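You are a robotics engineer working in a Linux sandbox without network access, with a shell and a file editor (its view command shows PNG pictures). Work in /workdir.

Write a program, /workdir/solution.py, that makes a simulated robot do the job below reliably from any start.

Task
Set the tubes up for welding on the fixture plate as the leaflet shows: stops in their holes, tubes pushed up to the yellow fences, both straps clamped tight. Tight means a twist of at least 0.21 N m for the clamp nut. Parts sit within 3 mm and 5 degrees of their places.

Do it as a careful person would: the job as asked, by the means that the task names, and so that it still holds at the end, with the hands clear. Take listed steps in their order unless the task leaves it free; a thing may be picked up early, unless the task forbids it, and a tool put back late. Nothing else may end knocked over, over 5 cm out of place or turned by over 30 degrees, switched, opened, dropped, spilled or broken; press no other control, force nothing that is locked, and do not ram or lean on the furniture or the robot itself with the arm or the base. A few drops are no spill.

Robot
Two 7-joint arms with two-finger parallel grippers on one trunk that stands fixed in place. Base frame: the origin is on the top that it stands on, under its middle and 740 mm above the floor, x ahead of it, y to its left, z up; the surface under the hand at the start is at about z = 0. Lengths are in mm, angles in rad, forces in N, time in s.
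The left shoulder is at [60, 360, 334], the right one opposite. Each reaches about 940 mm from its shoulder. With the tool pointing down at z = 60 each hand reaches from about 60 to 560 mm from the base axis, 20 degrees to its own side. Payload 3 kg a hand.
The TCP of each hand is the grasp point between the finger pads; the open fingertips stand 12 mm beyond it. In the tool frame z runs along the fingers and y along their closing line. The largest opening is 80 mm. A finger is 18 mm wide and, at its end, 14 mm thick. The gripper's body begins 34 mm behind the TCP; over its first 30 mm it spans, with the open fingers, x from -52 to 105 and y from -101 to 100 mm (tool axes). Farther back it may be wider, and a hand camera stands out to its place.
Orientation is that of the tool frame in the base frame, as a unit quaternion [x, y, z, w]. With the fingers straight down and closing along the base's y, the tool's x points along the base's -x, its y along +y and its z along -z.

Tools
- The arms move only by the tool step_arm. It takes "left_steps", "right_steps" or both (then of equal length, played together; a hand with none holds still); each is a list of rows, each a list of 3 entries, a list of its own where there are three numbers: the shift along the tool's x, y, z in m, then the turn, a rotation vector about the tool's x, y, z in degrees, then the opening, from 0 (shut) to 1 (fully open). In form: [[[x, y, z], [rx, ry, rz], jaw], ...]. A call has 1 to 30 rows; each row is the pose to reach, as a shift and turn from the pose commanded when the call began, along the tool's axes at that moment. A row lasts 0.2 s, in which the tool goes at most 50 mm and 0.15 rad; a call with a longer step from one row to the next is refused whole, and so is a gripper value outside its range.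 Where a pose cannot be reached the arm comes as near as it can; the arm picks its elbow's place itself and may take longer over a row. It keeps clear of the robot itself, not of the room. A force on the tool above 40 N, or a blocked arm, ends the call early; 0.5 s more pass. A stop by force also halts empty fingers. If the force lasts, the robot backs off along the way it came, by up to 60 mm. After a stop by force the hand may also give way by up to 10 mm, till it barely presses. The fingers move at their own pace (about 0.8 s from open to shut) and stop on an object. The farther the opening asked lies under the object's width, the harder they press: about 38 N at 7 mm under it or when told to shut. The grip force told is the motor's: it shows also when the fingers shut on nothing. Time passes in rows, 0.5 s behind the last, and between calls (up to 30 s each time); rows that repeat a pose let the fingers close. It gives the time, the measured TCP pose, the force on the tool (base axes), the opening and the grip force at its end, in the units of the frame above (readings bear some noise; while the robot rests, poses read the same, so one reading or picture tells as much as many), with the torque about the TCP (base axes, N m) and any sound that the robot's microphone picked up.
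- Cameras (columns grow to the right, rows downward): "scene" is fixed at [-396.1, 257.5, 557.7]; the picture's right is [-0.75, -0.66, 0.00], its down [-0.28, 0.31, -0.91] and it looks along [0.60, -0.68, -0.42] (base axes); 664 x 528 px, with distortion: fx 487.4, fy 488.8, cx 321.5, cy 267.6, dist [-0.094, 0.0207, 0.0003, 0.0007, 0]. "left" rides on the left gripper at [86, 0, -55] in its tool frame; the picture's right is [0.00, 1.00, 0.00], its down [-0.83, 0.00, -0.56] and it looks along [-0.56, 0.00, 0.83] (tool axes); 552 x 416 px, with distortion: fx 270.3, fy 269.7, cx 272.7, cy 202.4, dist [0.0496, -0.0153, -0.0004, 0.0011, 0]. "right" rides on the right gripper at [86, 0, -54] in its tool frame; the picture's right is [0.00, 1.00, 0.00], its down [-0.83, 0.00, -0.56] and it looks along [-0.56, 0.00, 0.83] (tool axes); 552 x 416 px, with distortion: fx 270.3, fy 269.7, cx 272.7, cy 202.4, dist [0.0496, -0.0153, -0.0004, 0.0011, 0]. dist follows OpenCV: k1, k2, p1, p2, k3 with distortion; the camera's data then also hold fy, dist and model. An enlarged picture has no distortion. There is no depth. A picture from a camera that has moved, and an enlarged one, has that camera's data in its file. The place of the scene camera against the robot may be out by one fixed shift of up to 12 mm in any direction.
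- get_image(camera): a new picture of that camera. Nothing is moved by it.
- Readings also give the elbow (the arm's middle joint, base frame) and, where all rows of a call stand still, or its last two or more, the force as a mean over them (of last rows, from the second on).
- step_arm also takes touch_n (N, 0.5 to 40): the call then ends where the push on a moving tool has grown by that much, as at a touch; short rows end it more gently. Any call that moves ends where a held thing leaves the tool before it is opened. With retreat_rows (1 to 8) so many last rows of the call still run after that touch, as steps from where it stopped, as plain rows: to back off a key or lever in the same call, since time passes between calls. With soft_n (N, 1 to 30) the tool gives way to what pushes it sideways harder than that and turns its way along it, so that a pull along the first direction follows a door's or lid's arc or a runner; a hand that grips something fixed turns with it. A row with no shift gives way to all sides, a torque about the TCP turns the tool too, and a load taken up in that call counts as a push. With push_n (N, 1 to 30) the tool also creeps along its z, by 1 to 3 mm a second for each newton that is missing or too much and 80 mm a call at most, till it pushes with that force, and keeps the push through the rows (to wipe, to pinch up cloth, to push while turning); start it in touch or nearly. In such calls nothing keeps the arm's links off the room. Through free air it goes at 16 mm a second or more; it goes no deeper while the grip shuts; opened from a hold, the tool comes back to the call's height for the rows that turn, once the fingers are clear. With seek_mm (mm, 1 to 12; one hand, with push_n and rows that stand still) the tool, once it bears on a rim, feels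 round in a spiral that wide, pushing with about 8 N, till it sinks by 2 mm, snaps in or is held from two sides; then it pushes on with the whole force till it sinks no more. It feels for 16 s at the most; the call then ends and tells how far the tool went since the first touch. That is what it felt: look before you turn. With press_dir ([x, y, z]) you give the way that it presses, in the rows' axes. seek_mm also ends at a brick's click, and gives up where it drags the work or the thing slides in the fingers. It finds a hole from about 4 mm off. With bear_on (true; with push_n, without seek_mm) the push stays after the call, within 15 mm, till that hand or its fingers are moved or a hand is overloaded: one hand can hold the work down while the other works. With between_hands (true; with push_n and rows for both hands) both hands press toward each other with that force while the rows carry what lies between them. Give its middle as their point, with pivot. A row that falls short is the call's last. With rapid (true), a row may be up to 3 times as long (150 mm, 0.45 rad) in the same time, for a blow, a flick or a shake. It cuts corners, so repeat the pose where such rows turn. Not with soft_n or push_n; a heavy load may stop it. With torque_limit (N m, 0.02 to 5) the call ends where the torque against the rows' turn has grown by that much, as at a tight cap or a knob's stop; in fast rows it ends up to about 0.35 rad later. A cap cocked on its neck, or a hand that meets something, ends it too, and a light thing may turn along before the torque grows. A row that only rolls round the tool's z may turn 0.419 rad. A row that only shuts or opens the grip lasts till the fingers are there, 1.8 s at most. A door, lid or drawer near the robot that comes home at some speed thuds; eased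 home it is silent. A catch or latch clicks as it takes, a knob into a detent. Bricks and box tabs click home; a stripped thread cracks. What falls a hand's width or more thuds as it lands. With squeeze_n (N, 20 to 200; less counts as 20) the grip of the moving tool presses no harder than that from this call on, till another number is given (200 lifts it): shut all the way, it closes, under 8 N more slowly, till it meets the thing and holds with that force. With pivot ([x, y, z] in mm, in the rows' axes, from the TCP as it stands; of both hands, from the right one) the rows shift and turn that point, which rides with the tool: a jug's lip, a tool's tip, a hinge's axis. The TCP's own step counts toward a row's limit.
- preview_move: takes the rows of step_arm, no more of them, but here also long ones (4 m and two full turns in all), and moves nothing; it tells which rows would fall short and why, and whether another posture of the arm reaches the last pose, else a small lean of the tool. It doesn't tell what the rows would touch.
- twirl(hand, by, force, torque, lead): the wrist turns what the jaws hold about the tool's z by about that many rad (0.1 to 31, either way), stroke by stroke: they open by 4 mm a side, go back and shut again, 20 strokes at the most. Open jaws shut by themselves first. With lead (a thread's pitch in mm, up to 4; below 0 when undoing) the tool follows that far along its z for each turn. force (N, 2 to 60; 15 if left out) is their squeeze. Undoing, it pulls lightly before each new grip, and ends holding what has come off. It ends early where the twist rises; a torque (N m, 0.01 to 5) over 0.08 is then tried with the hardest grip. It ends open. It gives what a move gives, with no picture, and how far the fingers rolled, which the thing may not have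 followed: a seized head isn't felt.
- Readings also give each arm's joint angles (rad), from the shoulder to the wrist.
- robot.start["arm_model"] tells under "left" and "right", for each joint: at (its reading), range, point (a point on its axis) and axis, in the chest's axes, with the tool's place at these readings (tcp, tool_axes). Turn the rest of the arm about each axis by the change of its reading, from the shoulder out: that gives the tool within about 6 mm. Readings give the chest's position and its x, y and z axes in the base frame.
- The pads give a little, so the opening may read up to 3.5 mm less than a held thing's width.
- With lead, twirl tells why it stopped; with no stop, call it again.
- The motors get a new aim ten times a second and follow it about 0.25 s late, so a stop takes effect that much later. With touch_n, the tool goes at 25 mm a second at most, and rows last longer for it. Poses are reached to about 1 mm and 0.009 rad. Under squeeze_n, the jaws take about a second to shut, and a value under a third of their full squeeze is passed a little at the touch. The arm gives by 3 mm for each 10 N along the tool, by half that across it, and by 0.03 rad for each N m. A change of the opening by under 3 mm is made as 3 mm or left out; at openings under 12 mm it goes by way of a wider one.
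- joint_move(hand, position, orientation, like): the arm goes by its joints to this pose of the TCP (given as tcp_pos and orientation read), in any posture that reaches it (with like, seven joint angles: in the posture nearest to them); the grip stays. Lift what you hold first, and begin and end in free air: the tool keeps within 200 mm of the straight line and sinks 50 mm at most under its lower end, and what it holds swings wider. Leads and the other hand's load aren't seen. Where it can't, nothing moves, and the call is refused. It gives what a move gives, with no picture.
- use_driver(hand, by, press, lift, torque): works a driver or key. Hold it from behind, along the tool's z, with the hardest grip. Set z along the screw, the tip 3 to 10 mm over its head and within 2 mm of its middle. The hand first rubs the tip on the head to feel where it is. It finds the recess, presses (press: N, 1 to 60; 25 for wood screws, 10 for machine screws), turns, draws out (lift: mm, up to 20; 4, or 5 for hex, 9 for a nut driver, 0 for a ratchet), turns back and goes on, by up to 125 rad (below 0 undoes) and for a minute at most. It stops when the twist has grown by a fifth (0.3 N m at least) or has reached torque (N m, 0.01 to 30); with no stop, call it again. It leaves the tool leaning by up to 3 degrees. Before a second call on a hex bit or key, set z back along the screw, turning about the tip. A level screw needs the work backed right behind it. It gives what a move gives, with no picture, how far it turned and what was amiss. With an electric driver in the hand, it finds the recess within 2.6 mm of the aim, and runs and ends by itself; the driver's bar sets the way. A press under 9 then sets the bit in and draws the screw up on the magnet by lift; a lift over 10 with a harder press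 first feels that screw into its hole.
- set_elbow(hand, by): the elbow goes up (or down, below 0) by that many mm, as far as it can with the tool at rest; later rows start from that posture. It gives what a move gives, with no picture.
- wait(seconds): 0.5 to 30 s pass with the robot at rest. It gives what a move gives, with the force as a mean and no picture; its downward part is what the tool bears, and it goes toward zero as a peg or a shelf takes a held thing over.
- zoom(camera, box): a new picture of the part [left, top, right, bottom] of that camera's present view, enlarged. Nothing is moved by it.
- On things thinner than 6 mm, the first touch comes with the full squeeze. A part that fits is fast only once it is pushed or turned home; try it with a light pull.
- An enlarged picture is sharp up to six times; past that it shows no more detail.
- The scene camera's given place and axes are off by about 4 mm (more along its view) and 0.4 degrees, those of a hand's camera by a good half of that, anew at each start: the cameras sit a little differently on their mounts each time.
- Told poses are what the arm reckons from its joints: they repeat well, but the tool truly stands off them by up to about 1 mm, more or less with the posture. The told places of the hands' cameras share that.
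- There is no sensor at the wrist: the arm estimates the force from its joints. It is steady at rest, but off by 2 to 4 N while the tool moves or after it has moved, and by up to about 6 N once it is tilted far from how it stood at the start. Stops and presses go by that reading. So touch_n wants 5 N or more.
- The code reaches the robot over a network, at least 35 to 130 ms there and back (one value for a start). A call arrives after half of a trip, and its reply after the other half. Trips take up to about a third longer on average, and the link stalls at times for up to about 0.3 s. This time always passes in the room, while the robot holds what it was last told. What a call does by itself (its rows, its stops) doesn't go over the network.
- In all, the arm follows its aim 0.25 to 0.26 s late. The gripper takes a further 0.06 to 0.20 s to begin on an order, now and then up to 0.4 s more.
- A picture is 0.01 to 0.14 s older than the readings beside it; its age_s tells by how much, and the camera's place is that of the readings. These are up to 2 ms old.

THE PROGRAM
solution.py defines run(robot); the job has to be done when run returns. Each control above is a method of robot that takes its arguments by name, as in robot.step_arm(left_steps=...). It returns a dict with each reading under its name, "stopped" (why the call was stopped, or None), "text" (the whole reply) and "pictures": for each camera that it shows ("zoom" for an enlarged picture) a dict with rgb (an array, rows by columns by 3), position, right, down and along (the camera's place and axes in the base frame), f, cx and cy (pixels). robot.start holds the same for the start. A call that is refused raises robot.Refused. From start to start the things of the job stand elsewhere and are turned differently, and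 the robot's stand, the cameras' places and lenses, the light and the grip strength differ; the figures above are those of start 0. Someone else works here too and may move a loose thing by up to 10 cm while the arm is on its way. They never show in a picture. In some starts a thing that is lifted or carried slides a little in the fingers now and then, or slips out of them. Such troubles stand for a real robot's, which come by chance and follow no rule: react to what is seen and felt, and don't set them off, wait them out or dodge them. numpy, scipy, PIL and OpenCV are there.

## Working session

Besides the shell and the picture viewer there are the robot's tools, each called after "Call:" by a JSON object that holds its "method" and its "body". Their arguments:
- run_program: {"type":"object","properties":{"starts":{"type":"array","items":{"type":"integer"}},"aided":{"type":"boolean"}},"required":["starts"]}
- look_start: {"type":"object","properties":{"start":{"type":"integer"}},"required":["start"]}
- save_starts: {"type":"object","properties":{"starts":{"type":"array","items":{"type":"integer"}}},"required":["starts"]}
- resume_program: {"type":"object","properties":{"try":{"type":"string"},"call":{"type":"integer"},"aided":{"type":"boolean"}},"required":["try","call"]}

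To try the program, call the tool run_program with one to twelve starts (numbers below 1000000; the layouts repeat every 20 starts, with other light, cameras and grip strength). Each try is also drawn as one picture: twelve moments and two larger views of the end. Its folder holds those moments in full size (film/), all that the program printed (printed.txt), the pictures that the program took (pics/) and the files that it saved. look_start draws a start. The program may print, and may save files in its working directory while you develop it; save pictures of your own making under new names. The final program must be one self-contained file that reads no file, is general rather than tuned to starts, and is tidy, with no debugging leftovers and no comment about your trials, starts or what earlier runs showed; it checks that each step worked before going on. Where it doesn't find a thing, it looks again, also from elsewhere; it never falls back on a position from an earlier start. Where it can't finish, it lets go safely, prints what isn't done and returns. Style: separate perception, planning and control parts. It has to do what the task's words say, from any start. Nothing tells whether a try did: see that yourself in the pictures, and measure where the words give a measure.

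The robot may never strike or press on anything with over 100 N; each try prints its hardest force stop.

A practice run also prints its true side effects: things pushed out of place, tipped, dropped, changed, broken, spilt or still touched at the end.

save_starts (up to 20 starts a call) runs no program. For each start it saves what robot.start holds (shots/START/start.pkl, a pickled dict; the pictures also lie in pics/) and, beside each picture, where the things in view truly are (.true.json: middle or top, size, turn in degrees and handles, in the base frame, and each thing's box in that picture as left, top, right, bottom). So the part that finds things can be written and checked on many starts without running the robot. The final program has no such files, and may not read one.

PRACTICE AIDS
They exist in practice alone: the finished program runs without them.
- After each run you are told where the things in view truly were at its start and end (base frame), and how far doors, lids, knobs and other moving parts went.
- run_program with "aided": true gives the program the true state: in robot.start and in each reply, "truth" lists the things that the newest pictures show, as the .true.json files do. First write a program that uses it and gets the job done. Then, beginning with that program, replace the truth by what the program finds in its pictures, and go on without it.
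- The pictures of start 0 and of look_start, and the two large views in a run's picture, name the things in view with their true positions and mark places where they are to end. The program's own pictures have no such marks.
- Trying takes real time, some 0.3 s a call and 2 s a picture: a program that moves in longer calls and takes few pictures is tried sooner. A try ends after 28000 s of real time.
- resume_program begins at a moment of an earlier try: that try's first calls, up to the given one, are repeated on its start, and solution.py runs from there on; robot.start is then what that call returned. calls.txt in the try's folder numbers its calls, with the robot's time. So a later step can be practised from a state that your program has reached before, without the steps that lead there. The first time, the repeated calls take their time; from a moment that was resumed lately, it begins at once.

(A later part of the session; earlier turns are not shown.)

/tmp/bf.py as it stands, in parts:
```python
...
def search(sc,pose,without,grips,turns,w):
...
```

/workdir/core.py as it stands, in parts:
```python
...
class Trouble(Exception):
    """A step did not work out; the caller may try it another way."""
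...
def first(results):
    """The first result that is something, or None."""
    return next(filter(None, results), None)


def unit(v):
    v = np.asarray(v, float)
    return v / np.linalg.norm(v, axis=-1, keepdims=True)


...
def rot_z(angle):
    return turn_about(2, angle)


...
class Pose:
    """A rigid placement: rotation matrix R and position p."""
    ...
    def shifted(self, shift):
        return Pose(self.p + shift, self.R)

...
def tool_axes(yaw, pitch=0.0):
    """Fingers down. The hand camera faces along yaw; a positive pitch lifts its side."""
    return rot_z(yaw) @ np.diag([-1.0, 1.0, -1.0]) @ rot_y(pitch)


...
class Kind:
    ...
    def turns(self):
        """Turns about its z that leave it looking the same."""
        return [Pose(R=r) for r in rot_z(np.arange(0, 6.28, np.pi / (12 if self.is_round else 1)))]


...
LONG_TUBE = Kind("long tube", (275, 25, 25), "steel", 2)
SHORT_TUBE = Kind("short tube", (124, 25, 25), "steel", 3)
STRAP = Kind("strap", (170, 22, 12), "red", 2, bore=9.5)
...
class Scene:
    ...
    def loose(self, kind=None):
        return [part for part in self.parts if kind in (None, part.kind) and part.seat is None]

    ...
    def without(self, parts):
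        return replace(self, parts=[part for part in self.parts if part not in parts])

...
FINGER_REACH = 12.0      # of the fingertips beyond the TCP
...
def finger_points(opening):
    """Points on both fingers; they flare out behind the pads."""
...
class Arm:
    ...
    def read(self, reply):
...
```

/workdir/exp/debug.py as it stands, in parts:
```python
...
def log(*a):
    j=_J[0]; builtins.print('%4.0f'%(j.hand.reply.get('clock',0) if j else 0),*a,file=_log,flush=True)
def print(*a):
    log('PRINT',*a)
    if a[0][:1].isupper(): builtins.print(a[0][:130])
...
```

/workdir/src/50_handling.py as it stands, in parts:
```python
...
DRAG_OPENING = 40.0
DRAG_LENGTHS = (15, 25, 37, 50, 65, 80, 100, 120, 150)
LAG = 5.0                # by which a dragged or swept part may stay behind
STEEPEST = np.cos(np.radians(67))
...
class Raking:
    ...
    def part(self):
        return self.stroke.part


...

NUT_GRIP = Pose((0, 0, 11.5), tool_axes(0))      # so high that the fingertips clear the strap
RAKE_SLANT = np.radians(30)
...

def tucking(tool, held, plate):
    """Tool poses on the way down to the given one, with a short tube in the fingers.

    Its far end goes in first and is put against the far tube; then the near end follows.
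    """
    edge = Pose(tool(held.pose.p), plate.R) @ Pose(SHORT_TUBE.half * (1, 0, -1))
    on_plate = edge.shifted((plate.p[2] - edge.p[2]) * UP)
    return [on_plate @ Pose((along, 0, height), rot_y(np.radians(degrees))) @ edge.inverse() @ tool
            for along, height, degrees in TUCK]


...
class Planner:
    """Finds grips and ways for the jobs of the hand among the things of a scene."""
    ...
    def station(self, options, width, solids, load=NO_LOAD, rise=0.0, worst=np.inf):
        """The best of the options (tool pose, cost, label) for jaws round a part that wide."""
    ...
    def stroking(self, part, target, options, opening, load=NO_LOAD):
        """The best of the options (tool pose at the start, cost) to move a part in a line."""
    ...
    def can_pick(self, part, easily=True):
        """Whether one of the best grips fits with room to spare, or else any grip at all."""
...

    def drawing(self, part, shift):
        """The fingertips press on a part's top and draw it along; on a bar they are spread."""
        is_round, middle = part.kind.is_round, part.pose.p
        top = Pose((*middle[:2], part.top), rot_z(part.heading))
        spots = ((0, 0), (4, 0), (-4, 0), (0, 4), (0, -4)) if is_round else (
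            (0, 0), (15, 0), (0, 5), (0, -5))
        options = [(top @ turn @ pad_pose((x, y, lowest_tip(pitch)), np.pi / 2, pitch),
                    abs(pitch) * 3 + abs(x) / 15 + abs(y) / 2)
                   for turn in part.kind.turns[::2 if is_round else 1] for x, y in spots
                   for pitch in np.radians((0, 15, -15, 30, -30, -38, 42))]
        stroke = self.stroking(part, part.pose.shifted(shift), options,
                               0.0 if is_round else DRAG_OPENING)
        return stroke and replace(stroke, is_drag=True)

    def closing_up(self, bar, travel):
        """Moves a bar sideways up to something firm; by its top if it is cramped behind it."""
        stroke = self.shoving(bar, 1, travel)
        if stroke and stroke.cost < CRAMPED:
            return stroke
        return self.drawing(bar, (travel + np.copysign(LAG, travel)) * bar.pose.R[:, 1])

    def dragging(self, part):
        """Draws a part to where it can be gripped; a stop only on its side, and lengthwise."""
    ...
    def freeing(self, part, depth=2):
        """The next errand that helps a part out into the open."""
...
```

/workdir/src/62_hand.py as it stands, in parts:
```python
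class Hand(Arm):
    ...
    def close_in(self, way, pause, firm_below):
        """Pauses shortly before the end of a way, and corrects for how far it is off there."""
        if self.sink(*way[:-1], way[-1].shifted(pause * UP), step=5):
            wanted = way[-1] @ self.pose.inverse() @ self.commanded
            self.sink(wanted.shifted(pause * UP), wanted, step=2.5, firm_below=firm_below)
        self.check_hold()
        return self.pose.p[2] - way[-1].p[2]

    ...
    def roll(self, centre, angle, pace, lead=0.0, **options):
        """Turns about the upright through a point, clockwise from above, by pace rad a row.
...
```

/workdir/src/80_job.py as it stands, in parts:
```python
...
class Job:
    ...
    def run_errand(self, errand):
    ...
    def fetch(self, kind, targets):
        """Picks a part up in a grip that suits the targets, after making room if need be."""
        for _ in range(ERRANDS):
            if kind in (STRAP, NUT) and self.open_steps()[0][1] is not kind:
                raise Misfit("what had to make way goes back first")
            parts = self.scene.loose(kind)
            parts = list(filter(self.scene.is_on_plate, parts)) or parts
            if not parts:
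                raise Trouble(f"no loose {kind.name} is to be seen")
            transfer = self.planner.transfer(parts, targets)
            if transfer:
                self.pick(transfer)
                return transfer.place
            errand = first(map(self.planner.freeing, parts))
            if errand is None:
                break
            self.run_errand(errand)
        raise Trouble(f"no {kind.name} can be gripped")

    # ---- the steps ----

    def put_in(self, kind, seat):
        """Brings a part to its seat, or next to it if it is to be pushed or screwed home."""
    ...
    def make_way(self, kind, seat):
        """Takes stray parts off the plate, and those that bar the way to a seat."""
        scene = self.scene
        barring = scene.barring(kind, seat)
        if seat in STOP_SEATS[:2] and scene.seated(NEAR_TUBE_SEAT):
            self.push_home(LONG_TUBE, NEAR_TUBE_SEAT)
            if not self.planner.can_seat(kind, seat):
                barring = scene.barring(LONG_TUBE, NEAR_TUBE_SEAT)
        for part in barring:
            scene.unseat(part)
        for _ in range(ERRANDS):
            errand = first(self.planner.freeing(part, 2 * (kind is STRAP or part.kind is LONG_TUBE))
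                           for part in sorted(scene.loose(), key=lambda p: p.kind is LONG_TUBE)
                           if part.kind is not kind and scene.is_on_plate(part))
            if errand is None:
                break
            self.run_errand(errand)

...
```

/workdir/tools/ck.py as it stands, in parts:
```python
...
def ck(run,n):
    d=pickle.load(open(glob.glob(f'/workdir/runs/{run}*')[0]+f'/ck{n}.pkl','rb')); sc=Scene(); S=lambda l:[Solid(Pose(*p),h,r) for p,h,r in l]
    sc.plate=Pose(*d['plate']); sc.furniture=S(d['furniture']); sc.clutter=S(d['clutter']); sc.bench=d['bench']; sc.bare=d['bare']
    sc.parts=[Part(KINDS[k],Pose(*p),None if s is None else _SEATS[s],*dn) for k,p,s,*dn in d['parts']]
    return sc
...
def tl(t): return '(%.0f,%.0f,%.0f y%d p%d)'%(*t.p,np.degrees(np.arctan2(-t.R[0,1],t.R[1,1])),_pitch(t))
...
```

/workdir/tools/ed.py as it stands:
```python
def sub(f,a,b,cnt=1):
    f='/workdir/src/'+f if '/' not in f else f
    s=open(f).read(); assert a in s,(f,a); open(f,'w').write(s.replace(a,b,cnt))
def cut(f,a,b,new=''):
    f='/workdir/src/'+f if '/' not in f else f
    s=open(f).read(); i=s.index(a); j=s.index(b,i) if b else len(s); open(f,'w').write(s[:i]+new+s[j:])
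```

```bash
cd /workdir && cat > /tmp/drags.py <<'E'
import glob,re,numpy as np
for f in sorted(glob.glob('runs/0[34]*/log.txt')):
    L=open(f).read().splitlines()
    for i,l in enumerate(L):
        m=re.search(r' drag the (.*?) at \((.*?)\) \[(.*?)\] \((.*?) y(-?\d+) p(-?\d+)\)',l)
        if not m: continue
        d=np.array(m[3].split(),float); yaw=np.radians(int(m[5]))
        rel=np.degrees(np.arctan2(d[1],d[0])-yaw); rel=(rel+180)%360-180
        b=[x for x in L[i+1:i+9] if ' bear ' in x][:2]
        if len(b)<2: continue
        z=[np.array(re.search(r'\} \[(.*?)\]',x)[1].split(),float) for x in b]
        F=np.array(re.search(r'F \[(.*?)\]',b[1])[1].split(),float)
        j=L.index(b[1],i); s=L[j+1]
        mm=re.search(r'm (\S+) s \S+ d \[(.*?)\]',s)
        lag=-(np.array(mm[2].split(),float)@d/np.linalg.norm(d)) if mm else 0
        print(f[5:17].replace('start','').replace('/l',''),m[1][:5],'len %3.0f rel %4.0f p%3s dz %5.1f Fh %4.1f Fz %4.1f'%(np.linalg.norm(d),rel,m[6],z[1][2]-z[0][2],np.hypot(*F[:2]),F[2]),mm and mm[1],'lag %.1f'%lag)
E
python3 /tmp/drags.py | sort -t p -k2 | awk '{print}' | sed 's/  */ /g' | sort -k7,8 | head -120
```

```text
031_55/ short len 25 rel 180 p 0 dz 0.1 Fh 7.0 Fz 15.0 1.00 lag 0.4
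032_56/ short len 15 rel 179 p 0 dz 0.2 Fh 8.0 Fz 16.3 1.00 lag 1.6
032_56/ short len 37 rel 180 p 0 dz 0.1 Fh 3.4 Fz -1.1 0.11 lag -0.0
032_57/ short len 25 rel 179 p 0 dz 0.2 Fh 4.7 Fz 16.9 1.00 lag 1.7
032_60/ short len 25 rel 179 p 0 dz 0.0 Fh 7.0 Fz 15.9 1.00 lag 1.6
032_64/ short len 120 rel 90 p 0 dz -0.1 Fh 6.4 Fz 16.3 1.00 lag 0.4
032_64/ strap len 80 rel 91 p 0 dz 0.0 Fh 3.0 Fz 14.9 0.78 lag -0.3
032_72/ short len 25 rel 180 p 0 dz 0.4 Fh 5.4 Fz 15.7 1.00 lag 2.8
034_77/ short len 37 rel 179 p 0 dz 0.3 Fh 8.2 Fz 16.3 1.00 lag 0.1
035_66/ strap len 37 rel 149 p 0 dz -0.1 Fh 6.9 Fz 16.5 1.00 lag -0.2
035_67/ short len 37 rel 179 p 0 dz 0.1 Fh 3.1 Fz 17.2 1.00 lag -0.0
035_73/ short len 37 rel 179 p 0 dz 0.0 Fh 5.5 Fz 17.5 0.98 lag -0.4
036_118 short len 37 rel 179 p 0 dz -0.1 Fh 5.5 Fz 16.6 1.00 lag 1.0
036_67/ short len 50 rel 179 p 0 dz 0.0 Fh 2.4 Fz 13.7 1.00 lag 0.1
036_93/ short len 37 rel 179 p 0 dz -0.3 Fh 8.8 Fz 16.0 1.00 lag -0.0
036_97/ short len 25 rel 179 p 0 dz -0.2 Fh 3.8 Fz 15.1 1.00 lag 1.2
038_118 short len 37 rel 179 p 0 dz 0.1 Fh 5.7 Fz 15.9 1.00 lag 1.9
039_118 short len 37 rel 179 p 0 dz -0.0 Fh 4.1 Fz 13.7 1.00 lag 0.8
039_44/ strap len 80 rel 91 p 0 dz 0.0 Fh 1.2 Fz 15.4 0.88 lag 1.2
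040_120 short len 25 rel 179 p 0 dz -0.0 Fh 7.6 Fz 15.2 1.00 lag 1.1
040_124 short len 120 rel 90 p 0 dz -0.1 Fh 1.6 Fz 13.8 1.00 lag -2.1
040_124 strap len 80 rel 91 p 0 dz 0.1 Fh 1.2 Fz 18.2 0.83 lag -0.3
040_130 short len 37 rel 179 p 0 dz 0.0 Fh 5.1 Fz 14.4 1.00 lag 2.0
040_135 short len 25 rel 180 p 0 dz -0.0 Fh 4.4 Fz 16.5 1.00 lag 2.3
040_136 short len 37 rel 180 p 0 dz 0.0 Fh 5.4 Fz 16.0 1.00 lag 1.9
041_138 short len 37 rel 179 p 0 dz -0.0 Fh 6.6 Fz 14.0 1.00 lag 1.3
041_138 stop len 25 rel -51 p 0 dz -0.0 Fh 4.8 Fz 15.3 1.00 lag 0.3
043_127 long len 15 rel -179 p 0 dz -0.1 Fh 2.2 Fz 15.9 0.98 lag -0.5
043_127 short len 50 rel 179 p 0 dz 0.1 Fh 7.5 Fz 15.2 1.00 lag 0.9
043_128 short len 37 rel 180 p 0 dz 0.2 Fh 9.3 Fz 15.3 1.00 lag 2.5
043_132 short len 25 rel 180 p 0 dz 0.4 Fh 6.4 Fz 15.0 1.00 lag 1.8
043_133 short len 37 rel 179 p 0 dz 0.2 Fh 7.0 Fz 15.8 1.00 lag -0.2
043_137 short len 25 rel 180 p 0 dz 0.0 Fh 7.8 Fz 15.0 1.00 lag 0.6
043_143 short len 37 rel 179 p 0 dz 0.0 Fh 5.6 Fz 15.5 1.00 lag 2.4
043_158 short len 37 rel 180 p 0 dz 0.2 Fh 3.9 Fz 17.9 1.00 lag 0.5
031_55/ short len 50 rel 179 p-15 dz -0.4 Fh 6.4 Fz 16.7 1.00 lag 3.1
035_65/ short len 80 rel 180 p-15 dz 0.3 Fh 5.9 Fz 17.0 1.00 lag 4.3
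035_71/ short len 50 rel 180 p-15 dz -18.8 Fh 1.0 Fz 3.8 0.34 lag 8.2
035_74/ short len 65 rel 179 p-15 dz -0.3 Fh 8.3 Fz 18.5 1.00 lag 3.1
035_79/ short len 65 rel 179 p-15 dz -0.1 Fh 5.9 Fz 16.0 1.00 lag 4.1
035_83/ short len 80 rel 179 p-15 dz -0.4 Fh 8.2 Fz 15.3 1.00 lag 4.9
036_103 short len 80 rel 180 p-15 dz 0.0 Fh 3.0 Fz 15.2 1.00 lag 4.3
036_99/ short len 65 rel 179 p-15 dz 0.0 Fh 5.5 Fz 15.9 1.00 lag 3.0
038_118 strap len 80 rel 180 p-15 dz -0.2 Fh 6.6 Fz 14.5 1.00 lag 3.7
039_118 strap len 80 rel 180 p-15 dz -0.1 Fh 7.0 Fz 16.9 0.99 lag -0.9
040_135 short len 50 rel 179 p-15 dz -0.1 Fh 2.9 Fz 17.5 1.00 lag 8.7
040_139 short len 65 rel 179 p-15 dz 0.4 Fh 5.4 Fz 14.3 1.00 lag 1.5
043_125 short len 80 rel 179 p-15 dz -0.5 Fh 1.9 Fz 16.6 1.00 lag 5.8
043_126 strap len 37 rel 149 p-15 dz 0.1 Fh 3.8 Fz 15.5 1.00 lag -0.4
043_127 long len 65 rel -179 p-15 dz -1.3 Fh 6.1 Fz 12.4 0.52 lag -2.3
043_131 short len 50 rel 180 p-15 dz 0.2 Fh 4.7 Fz 15.4 1.00 lag 2.0
043_134 short len 65 rel 179 p-15 dz -0.1 Fh 3.4 Fz 16.1 1.00 lag 4.8
032_62/ strap len 100 rel 180 p-30 dz -0.2 Fh 1.5 Fz 12.7 1.00 lag 1.3
036_118 strap len 80 rel 179 p-30 dz 0.0 Fh 4.3 Fz 16.5 1.00 lag 2.8
040_122 strap len 100 rel 180 p-30 dz 0.2 Fh 2.4 Fz 15.1 1.00 lag 8.3
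041_138 strap len 80 rel 180 p-30 dz -0.0 Fh 6.6 Fz 13.8 1.00 lag 2.2
043_127 long len 100 rel -180 p-30 dz -25.4 Fh 12.9 Fz 15.0 0.00 lag -0.0
043_127 long len 80 rel -180 p-30 dz -25.5 Fh 16.2 Fz 17.4 0.00 lag -0.0
035_83/ short len 120 rel 149 p-38 dz -13.8 Fh 21.5 Fz 17.2 0.00 lag -0.0
036_103 short len 120 rel 149 p-38 dz -15.0 Fh 25.8 Fz 20.0 0.00 lag -0.0
040_123 short len 120 rel 149 p-38 dz -0.2 Fh 7.7 Fz 19.4 1.00 lag -0.7
043_143 short len 120 rel 149 p-38 dz -13.1 Fh 20.0 Fz 16.0 0.00 lag -0.0
043_143 short len 120 rel 149 p-38 dz -14.3 Fh 26.0 Fz 25.4 0.00 lag -0.0
```

```bash
cd /workdir && sed -n 246,305p runs/043_start143/log.txt | cut -c1-200; cat tools/dv.py | head -40; python3 tools/dv.py 043_start143 94 95 111 112
```

```text
1070   held v93 m 1.00 s 0.64 d [-0.16 -0.11  0.24] deg [-0.01 -0.01 -0.13] e 1.00
1070   shift [0. 0.]
1074   descend gap -0.2 off [-0.13  0.1 ] cmd [-0.08  0.19 -0.56] deg 0.26 F [0.7 0.6 2. ] 
1077 freeing the short tube at (371, -724) Stroke the short tube at (371, -724) 1s
1077 drag the short tube at (371, -724) [ 51.8  108.25   0.  ] (370,-722,40.2 y-85 p-38) cost 3.1
1085   settle v94 short tube m 0.62 s 1.00 d [-1.06  0.25  0.  ] at [ 369.46 -723.6    12.69] e 0.32
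1090   descend gap 0.4 off [-0.06  0.35] cmd [-0.24  0.15  0.  ] deg 0.35 F [ 1.5 -0.7  2.6] 
1091   bear True {} [ 369.45 -721.11   40.49] F [ 0.51  0.23 13.61] 
1098   bear True {} [ 418.04 -621.75   26.19] F [-10.  -24.   25.4] 
1100   settle v95 short tube m 0.00 s 1.00 d [0. 0. 0.] at [ 420.8  -615.14   12.68] e 0.00
1100 PRINT Looking again: the short tube at (421, -615) is no longer there.
1124   review v101 True lo(-0.7,-1.1,0.0) lo(-1.6,-7.0,0.1) sh(-0.1,-2.9,0.7) sh(0.5,0.3,0.1)
1124 stock v101 18s [0, 0, 1, 2, 2] plate [ 365.04 -214.82   20.19] clutter []
1124 == put_in short tube [ -49.  -225.    12.5] ck16
1124 pick the short tube at (325, -289) cost 1.4 0.3 1.8 (301,-289,65.2 y0 p0) -> (340,-440,40.2 y-179 p0) open 41.0 41.0
1151   settle v102 short tube m 0.11 s 1.00 d [-0.05  1.49 -0.  ] at [ 324.59 -287.52   57.69] e 0.07
1151 PRINT Looking again: the short tube at (325, -289) is no longer there.
1176   review v108 True lo(-0.5,-1.4,0.1) lo(-1.3,-6.8,0.1) sh(0.6,-3.0,0.7) sh(0.6,0.6,0.1)
1176 stock v108 16s [0, 0, 1, 2, 2] plate [ 365.04 -214.82   20.19] clutter []
1176 == put_in short tube [ -49.  -225.    12.5] ck17
1176 freeing the nut at (491, -681) Transfer the nut at (491, -681) 1s
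1176 freeing the short tube at (381, -725) Transfer the nut at (491, -681) 2s
1176 pick the nut at (491, -681) cost 0.0 1.6 0.5 (491,-681,14.2 y-90 p0) -> (500,-48,14.2 y-165 p0) open 46.0 46.0
1203   settle v109 nut m 1.00 s 1.00 d [-0.05  0.12 -0.  ] at [ 490.58 -680.78    6.19] e 0.60
1208   descend gap -0.6 off [-0.14 -0.  ] cmd [ 0.14  0.   -0.71] deg 0.17 F [-0.3  0.9  0.9] 
1211   picked w 29.2 F [-0.5  0.3 -1.8]
1219   held v110 m 1.00 s 0.53 d [ 0.02  0.14 -0.04] deg [-0.   -0.07  0.  ] e 0.60
1219   shift [0. 0.]
1224   descend gap 0.0 off [ 0.09 -0.02] cmd [-0.29 -0.08 -0.45] deg 0.31 F [ 0.7 -0.9  1. ] 
1227 freeing the short tube at (381, -725) Stroke the short tube at (381, -725) 1s
1227 drag the short tube at (381, -725) [ 52.6  107.86   0.  ] (381,-724,40.2 y-85 p-38) cost 2.6
1237   settle v111 short tube m 0.96 s 1.00 d [-0.76 -0.35  0.  ] at [ 380.09 -725.71   12.69] e 0.79
1242   descend gap 0.6 off [-0.69 -0.1 ] cmd [-0.51 -0.01  0.33] deg 0.34 F [0.4 0.2 0.9] 
1243   bear True {} [ 379.42 -723.57   40.65] F [-0.17  1.29 13.77] 
1250   bear True {} [ 429.82 -620.32   27.56] F [ -4.1 -19.6  16. ] 
1252   settle v112 short tube m 0.00 s 1.00 d [0. 0. 0.] at [ 430.44 -616.79   12.68] e 0.00
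1252 PRINT Looking again: the short tube at (430, -617) is no longer there.
1283   review v118 True lo(-0.8,-1.1,0.0) lo(-1.8,-6.9,0.1) sh(0.0,-3.2,0.3) sh(-0.0,0.3,0.2)
1283 stock v118 13s [0, 0, 1, 2, 2] plate [ 365.04 -214.82   20.19] clutter []
1283 == put_in short tube [ -49.  -225.    12.5] ck18
1283 freeing the short tube at (417, -666) Stroke the short tube at (417, -666) 1s
1283 drag the short tube at (417, -666) [-3.29 36.85  0.  ] (417,-666,37.2 y-84 p0) cost 0.4
1301   settle v119 short tube m 1.00 s 1.00 d [-0.16 -0.45  0.  ] at [ 416.51 -666.83   12.69] e 1.00
1306   descend gap 0.6 off [0.13 0.46] cmd [ 0.07  0.13 -0.02] deg 0.25 F [-0.6  0.8  1.1] 
1308   bear True {} [ 416.74 -666.36   37.61] F [-5.29  3.81 14.59] 
1310   bear True {} [ 414.72 -633.08   37.61] F [ 0.1 -5.6 15.5] 
1312   settle v120 short tube m 1.00 s 1.00 d [ 0.78 -2.29  0.  ] at [ 413.95 -632.27   12.69] e 1.00
1312 pick the short tube at (414, -632) cost 1.4 0.3 1.8 (438,-630,20.2 y-174 p0) -> (340,-440,40.2 y-179 p0) open 41.0 41.0
1316   settle v121 short tube m 1.00 s 1.00 d [ 0.51 -1.02  0.  ] at [ 414.46 -633.29   12.69] e 1.00
1321   descend gap 0.2 off [-0.54 -0.71] cmd [-0.06 -0.39 -0.03] deg 0.16 F [0.6 0.2 1.2] 
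1324   picked w 25.2 F [ 0.  0. -1.]
1332   held v122 m 1.00 s 0.34 d [-0.1   0.   -0.66] deg [-0.01  0.15  0.11] e 1.00
1332   shift [-0.24  0.1 ]
1336   descend gap 0.5 off [-0.4  -0.34] cmd [-0.1  -0.26  0.47] deg 0.33 F [-0.5  0.1 -1. ] 
1339   play True [ 338.61 -439.94   57.56] want [ 338.75 -439.94   57.16] F [-0.6  0.2 -0.9] 
1341   tucked [-0.26 -0.16  0.97] F [-0.8 -0.2  1.8] T [ 0.02 -0.18  0.17] 
1360   shift [0.07 0.09]
1360   shift [-0.31  0.09]
1360   shift [-0.03 -0.02]
1360   review v125 True lo(-0.5,-1.2,0.1) lo(-1.8,-6.8,0.1) sh(-0.3,-3.2,0.5) sh(0.0,-0.0,0.1) sh(-1.1,0.3,0.0)
import sys; sys.path.insert(0,'/workdir/tools')
from tp import *
KN={k.name:k for k in KINDS}
def getv(run,n):
    d=pickle.load(open(glob.glob(f'/workdir/runs/{run}*')[0]+'/v%03d.pkl'%n,'rb'))
    v=View(d,Pose(d['tool_p'],d['tool_R']),d['q'],d['opening'],d['wood'],Calibration(d['mount'],d.get('offsets',np.zeros(7)))); v.d=d
    v.parts=[Part(KN[k],Pose(p,R),s or None) for k,p,R,s in d['parts']]
    v.plate=d['plate'] and Pose(*d['plate'])
    v.held=d['held'] and Part(KN[d['held'][0]],v.tool@Pose(*d['held'][1:]))
    return v
def big(v,parts,k=2):
    im=cv2.resize(v.rgb[:,:,::-1].clip(0,255).astype(np.uint8),None,fx=k,fy=k,interpolation=cv2.INTER_CUBIC)
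    m=cv2.resize(v.open,None,fx=k,fy=k); im[(m>0.2)&(m<0.8)]=(255,0,255)
    for p,c in parts:
        for u in (v.project(part_edges(p,v.eye).points)+0.5)*k-0.5: cv2.circle(im,(int(u[0]+.5),int(u[1]+.5)),1,c,-1)
    return im
if __name__=='__main__':
    ims=[]
    for n in sys.argv[2:]:
        v=getv(sys.argv[1],int(n)); ims.append(cv2.resize(big(v,[(p,(0,255,0)) for p in v.parts]+([(v.held,(0,255,255))] if v.held else []),k=1 if len(sys.argv)>4 else 2),(552,416) if len(sys.argv)>4 else (828,624),interpolation=cv2.INTER_AREA))
    w=3 if len(ims)>4 else 2
    ims+=[ims[0]*0]*(-len(ims)%w)
    cv2.imwrite('/workdir/v/t.png',np.vstack([np.hstack(ims[i:i+w]) for i in range(0,len(ims),w)]))
```

View /workdir/v/t.png

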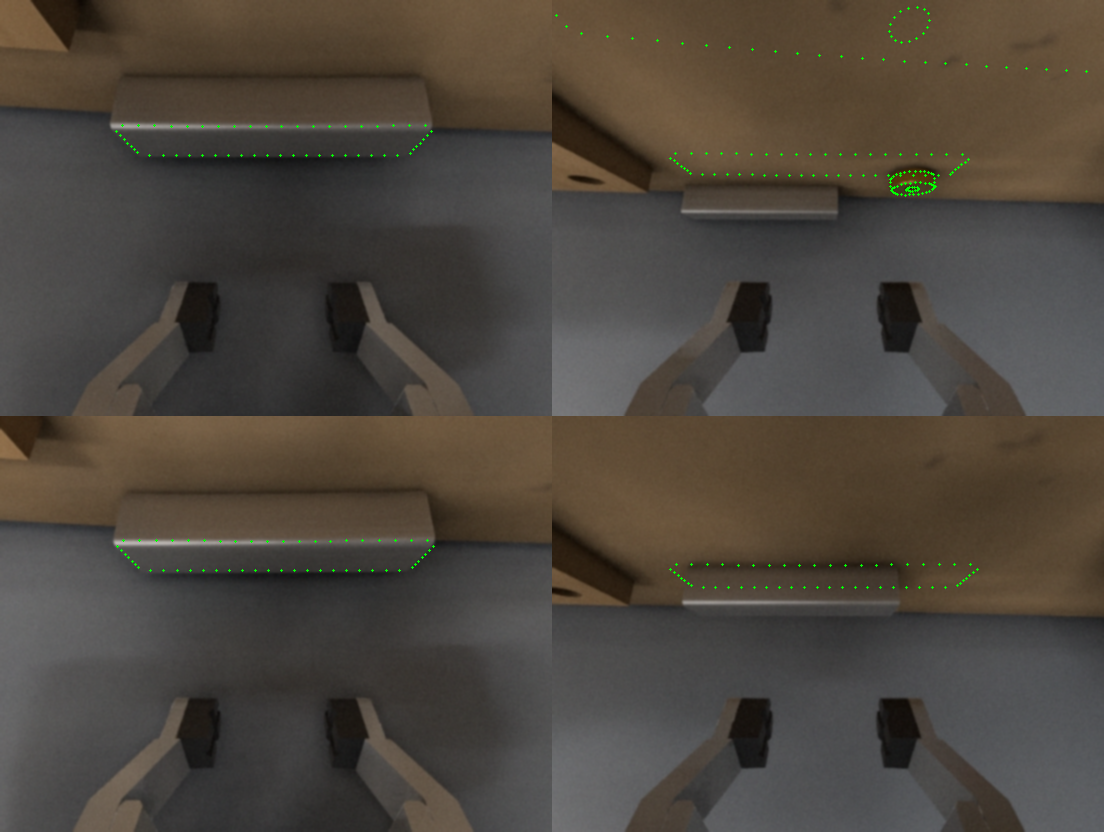

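```bash
cd /workdir && export OMP_NUM_THREADS=1 && cat tools/ck.py && grep -n "def finger_points" -A12 src/25_arm_model.py && grep -n "def tool_axes" -A8 src/*.py
```

```text
import sys,pickle,time,glob; sys.path.insert(0,'/workdir'); sys.path.insert(0,'/workdir/tools')
import core; from core import *
np.set_printoptions(precision=2,suppress=True,linewidth=170)
_SEATS=STOP_SEATS+[FAR_TUBE_SEAT,NEAR_TUBE_SEAT]+SHORT_TUBE_SEATS+STRAP_SEATS+NUT_SEATS
def ck(run,n):
    d=pickle.load(open(glob.glob(f'/workdir/runs/{run}*')[0]+f'/ck{n}.pkl','rb')); sc=Scene(); S=lambda l:[Solid(Pose(*p),h,r) for p,h,r in l]
    sc.plate=Pose(*d['plate']); sc.furniture=S(d['furniture']); sc.clutter=S(d['clutter']); sc.bench=d['bench']; sc.bare=d['bare']
    sc.parts=[Part(KINDS[k],Pose(*p),None if s is None else _SEATS[s],*dn) for k,p,s,*dn in d['parts']]
    return sc
def _pitch(t): return round(float(np.degrees(np.arccos(-t.R[2,2].clip(-1,1))*np.sign(t.R[2,0]))))
def tl(t): return '(%.0f,%.0f,%.0f y%d p%d)'%(*t.p,np.degrees(np.arctan2(-t.R[0,1],t.R[1,1])),_pitch(t))
def targets(sc,seat): return [(sc.plate@seat.shifted(s),c) for s,c in drop_points(seat)]
50:def finger_points(opening):
51-    """Points on both fingers; they flare out behind the pads."""
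52-    inner = opening / 2
53-    finger = np.vstack([
54-        box_surface((-9, 9), (inner, inner + FINGER_THICKNESS), (-6, FINGER_REACH), 5),
55-        box_surface((-10, 10), (inner + 14, inner + 20), (-14, -13), 7),
56-        box_surface((-11, 11), (inner + 15, inner + 26), (-32, -22), 8)])
57-    return np.vstack([finger, finger * (1, -1, 1)])
58-
59-
60-@lru_cache(64)
61-def hand_balls(opening, fine):
62-    """The hand's shape in the tool frame, closely or roughly."""
src/10_geometry.py:84:def tool_axes(yaw, pitch=0.0):
src/10_geometry.py-85-    """Fingers down. The hand camera faces along yaw; a positive pitch lifts its side."""
src/10_geometry.py-86-    return rot_z(yaw) @ np.diag([-1.0, 1.0, -1.0]) @ rot_y(pitch)
src/10_geometry.py-87-
src/10_geometry.py-88-
src/10_geometry.py-89-def corner_distance(a, b):
src/10_geometry.py-90-    """From the signed distances to two faces that meet at a right angle."""
src/10_geometry.py-91-    return np.sqrt(np.maximum(a, 0) ** 2 + np.maximum(b, 0) ** 2) + np.minimum(np.maximum(a, b), 0)
src/10_geometry.py-92-
```

```bash
cd /workdir && export OMP_NUM_THREADS=1 && cat > /tmp/e.py <<'E'
exec(open('tools/ed.py').read())
f='src/50_handling.py'
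cut(f,'    def drawing(self, part, shift):','    def closing_up','''    def drawing(self, part, shift):
        """The fingertips press on a part's top and draw it along; on a bar they are spread."""
        is_round, middle = part.kind.is_round, part.pose.p
        top = Pose((*middle[:2], part.top), rot_z(part.heading))
        spots = [(0, 0), (4, 0), (-4, 0), (0, 4), (0, -4)] if is_round else (
            [(15, 0)] + [(0, y) for y in range(-6, 7, 2)])
        options = []
        for turn, (x, y), pitch in itertools.product(part.kind.turns[::1 + is_round], spots,
                                                     np.radians(DRAG_PITCHES)):
            tool = top @ turn @ tip_pose((x, y, 0), np.pi / 2, pitch)
            spot = top(turn((x, y, 0)))
            risk = 0.0 if is_round or not pitch else tipping(part, spot, unit(shift))
            options.append((tool, 3 * abs(pitch) + abs(x) / 15 + abs(y) / 6 + risk / 2))
        stroke = self.stroking(part, part.pose.shifted(shift), options,
                               0.0 if is_round else DRAG_OPENING)
        return stroke and replace(stroke, is_drag=True)

''')
sub(f,'''NUT_GRIP = Pose(''','''def tip_pose(point, yaw, pitch):
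    """The tool pose that has the lower edge of the fingertips, or their flat end, at the point."""
    return Pose(point, tool_axes(yaw, pitch)) @ Pose((9 * np.sign(pitch), 0, -FINGER_REACH))


NUT_GRIP = Pose(''')
sub(f,'''def tucking(''','''def tipping(bar, spot, way):
    """By how much a spot on a bar's top is too far ahead to draw it that way without a roll."""
    across, (_, width, height) = bar.pose.R[:, 1], bar.kind.size
    lead = np.sign(way @ across) * (spot - bar.pose.p) @ across
    return max(lead + BENCH_FRICTION * height * abs(way @ across) - width / 2, 0)


def tucking(''')
sub(f,'''LAG = 5.0 ''','''DRAG_PITCHES = (0, 15, -15, -22, 30, -30, -38, 42)
BENCH_FRICTION = 0.7     # at the most
LAG = 5.0 ''')
f='src/80_job.py'
sub(f,'''            errand = first(self.planner.freeing(part, 2 * (kind is STRAP or part.kind is LONG_TUBE))
''','''            errand = first(self.planner.freeing(part, 2 * (kind is STRAP or not part.kind.is_round))
''')
sub(f,'''                break
            self.run_errand(errand)

    def push_home''','''                break
            self.run_errand(errand)
        if kind is LONG_TUBE and any(map(scene.is_on_plate, scene.loose(SHORT_TUBE))):
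            raise Trouble("a short tube bars the way for a long one")

    def push_home''')
sub('src/62_hand.py','wanted, step=2.5, firm_below=firm_below)','wanted, step=1.6, firm_below=firm_below)')
E
python3 /tmp/e.py && ./build.sh exp/debug.py && cat > /tmp/t.py <<'E'
import sys; sys.path.insert(0,'tools')
from ck import *
print(tip_pose((0,0,0),0,-0.5)(finger_points(0))[:,2].min(),tip_pose((0,0,0),0,0.5)(finger_points(0))[:,2].min())
for run,n,kind in (('043_start143',17,SHORT_TUBE),('043_start127',11,LONG_TUBE),('043_start125',1,SHORT_TUBE),('043_start131',1,SHORT_TUBE),('043_start134',1,SHORT_TUBE),('040_start135',1,SHORT_TUBE),('040_start139',1,SHORT_TUBE),('040_start122',1,STRAP),('040_start123',1,SHORT_TUBE)):
    sc=ck(run,n)
    for p in sc.loose(kind):
        s2=sc.without([q for q in sc.loose() if q is not p]); pl=Planner(s2)
        if pl.can_pick(p): continue
        t=time.time(); s=pl.dragging(p)
        if s:
            w=unit(s.target.p-p.pose.p); tool=s.station.way[2]; c=tool(np.array([(-9,0,12),(9,0,12.)])); c=c[c[:,2].argmin()]; a=p.pose.R[:,1]
            print(run,p,s.target.p-p.pose.p,tl(tool),'cost %.1f lead %.1f'%(s.cost,np.sign(w@a)*(c-p.pose.p)@a),'%.0fs'%(time.time()-t))
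        else: print(run,p,None)
E
python3 /tmp/t.py
```

```text
0.0 0.0
043_start143 the short tube at (381, -725) [ 52.6  107.86   0.  ] (381,-725,40 y-85 p-38) cost 4.0 lead -0.0 1s
043_start127 the long tube at (714, -72) [-99.43 -10.63   0.  ] (719,-71,40 y6 p-30) cost 3.9 lead -4.0 1s
043_start125 the short tube at (485, -750) [16.17 78.35  0.  ] (483,-759,40 y-101 p-22) cost 2.7 lead -6.0 0s
043_start131 the short tube at (429, -835) [21.07 45.34  0.  ] (425,-844,40 y-114 p-22) cost 2.7 lead -6.0 0s
043_start134 the short tube at (479, -347) [-8.83 12.13  0.  ] (479,-347,37 y156 p0) cost 0.2 lead 9.0 0s
043_start134 the short tube at (490, -836) [10.93 64.07  0.  ] (490,-836,37 y-99 p0) cost 2.3 lead -9.0 1s
040_start135 the short tube at (494, -231) [-24.98   1.06   0.  ] (494,-231,37 y-2 p0) cost 0.2 lead -9.0 0s
040_start135 the short tube at (393, -730) [13.6  48.12  0.  ] (393,-730,37 y-105 p0) cost 1.3 lead -9.0 1s
040_start139 the short tube at (393, -848) [16.52 62.87  0.  ] (391,-857,39 y-104 p-22) cost 2.7 lead -6.0 0s
040_start139 the short tube at (292, -269) [-8.66 12.25  0.  ] (292,-269,37 y-84 p0) cost 0.3 lead -9.0 0s
040_start122 the strap at (414, -770) [  0.37 100.     0.  ] (414,-772,27 y-90 p-30) cost 2.1 lead 0.0 0s
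040_start122 the strap at (571, -648) [ -8.18 -12.57   0.  ] (571,-648,24 y86 p0) cost 0.5 lead -9.0 0s
040_start123 the short tube at (369, -725) [ 52.27 108.02   0.  ] (369,-726,40 y-85 p-38) cost 3.3 lead -2.0 1s
040_start123 the short tube at (493, -260) [-23.28   9.11   0.  ] (493,-260,37 y158 p0) cost 0.2 lead 9.0 0s
```

```bash
cd /workdir && export OMP_NUM_THREADS=1 && python3 tools/lint.py; (for l in 3 2 18 4; do timeout 280 python3 tools/mock.py $l 2>&1 | tail -3 | cut -c1-160; done) > /tmp/m1.txt & (for l in 5 6 11 15; do timeout 280 python3 tools/mock.py $l 2>&1 | tail -3| cut -c1-160; done) > /tmp/m2.txt; wait; cat /tmp/m1.txt /tmp/m2.txt; grep -c CHECKPOINT solution.py
```

```text
0 long lines; max 0
3 OK 52s aside:stop; rake the stop at (169, -373) by [ -0. -78.   0.] (276,-340,113 y0 p-5) c3.4; aside:long ; rake the stop at (81, -465) by [78.  0.  0.] (73,
2 OK 28s shove o0 (270,-600,39 y90 p0) c0.5; shove o66 (295,-384,39 y180 p0) c3.2; drag:strap 100; strokes26
18 OK 44s stL p0>p0 c7; aside:stop; stL p54>p-36 c4; shove o0 (219,-630,39 y-90 p0) c0.9; shove o0 (255,-246,41 y-90 p-15) c3.7; shove o0 (262,-490,39 y-90 p0) 
4 OK 28s shove o66 (287,-564,39 y0 p0) c1.3; drag:short 120; drag:strap 80
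5 OK 31s shove o0 (270,-600,39 y90 p0) c0.5; shove o66 (295,-384,39 y180 p0) c3.2; aside:strap; drag:short 80; strokes26
6 OK 25s shove o66 (287,-464,39 y0 p0) c1.6; drag:strap 36
11 OK 26s shove o66 (287,-464,39 y0 p0) c1.6; aside:strap; drag:short 49
15 OK 35s stL p0>p0 c3; aside:stop; stL p-34>p56 c5; shove o0 (270,-600,39 y90 p0) c0.5; shove o66 (295,-384,39 y180 p0) c3.2; drag:short 49; aside:strap; drag:
2
```

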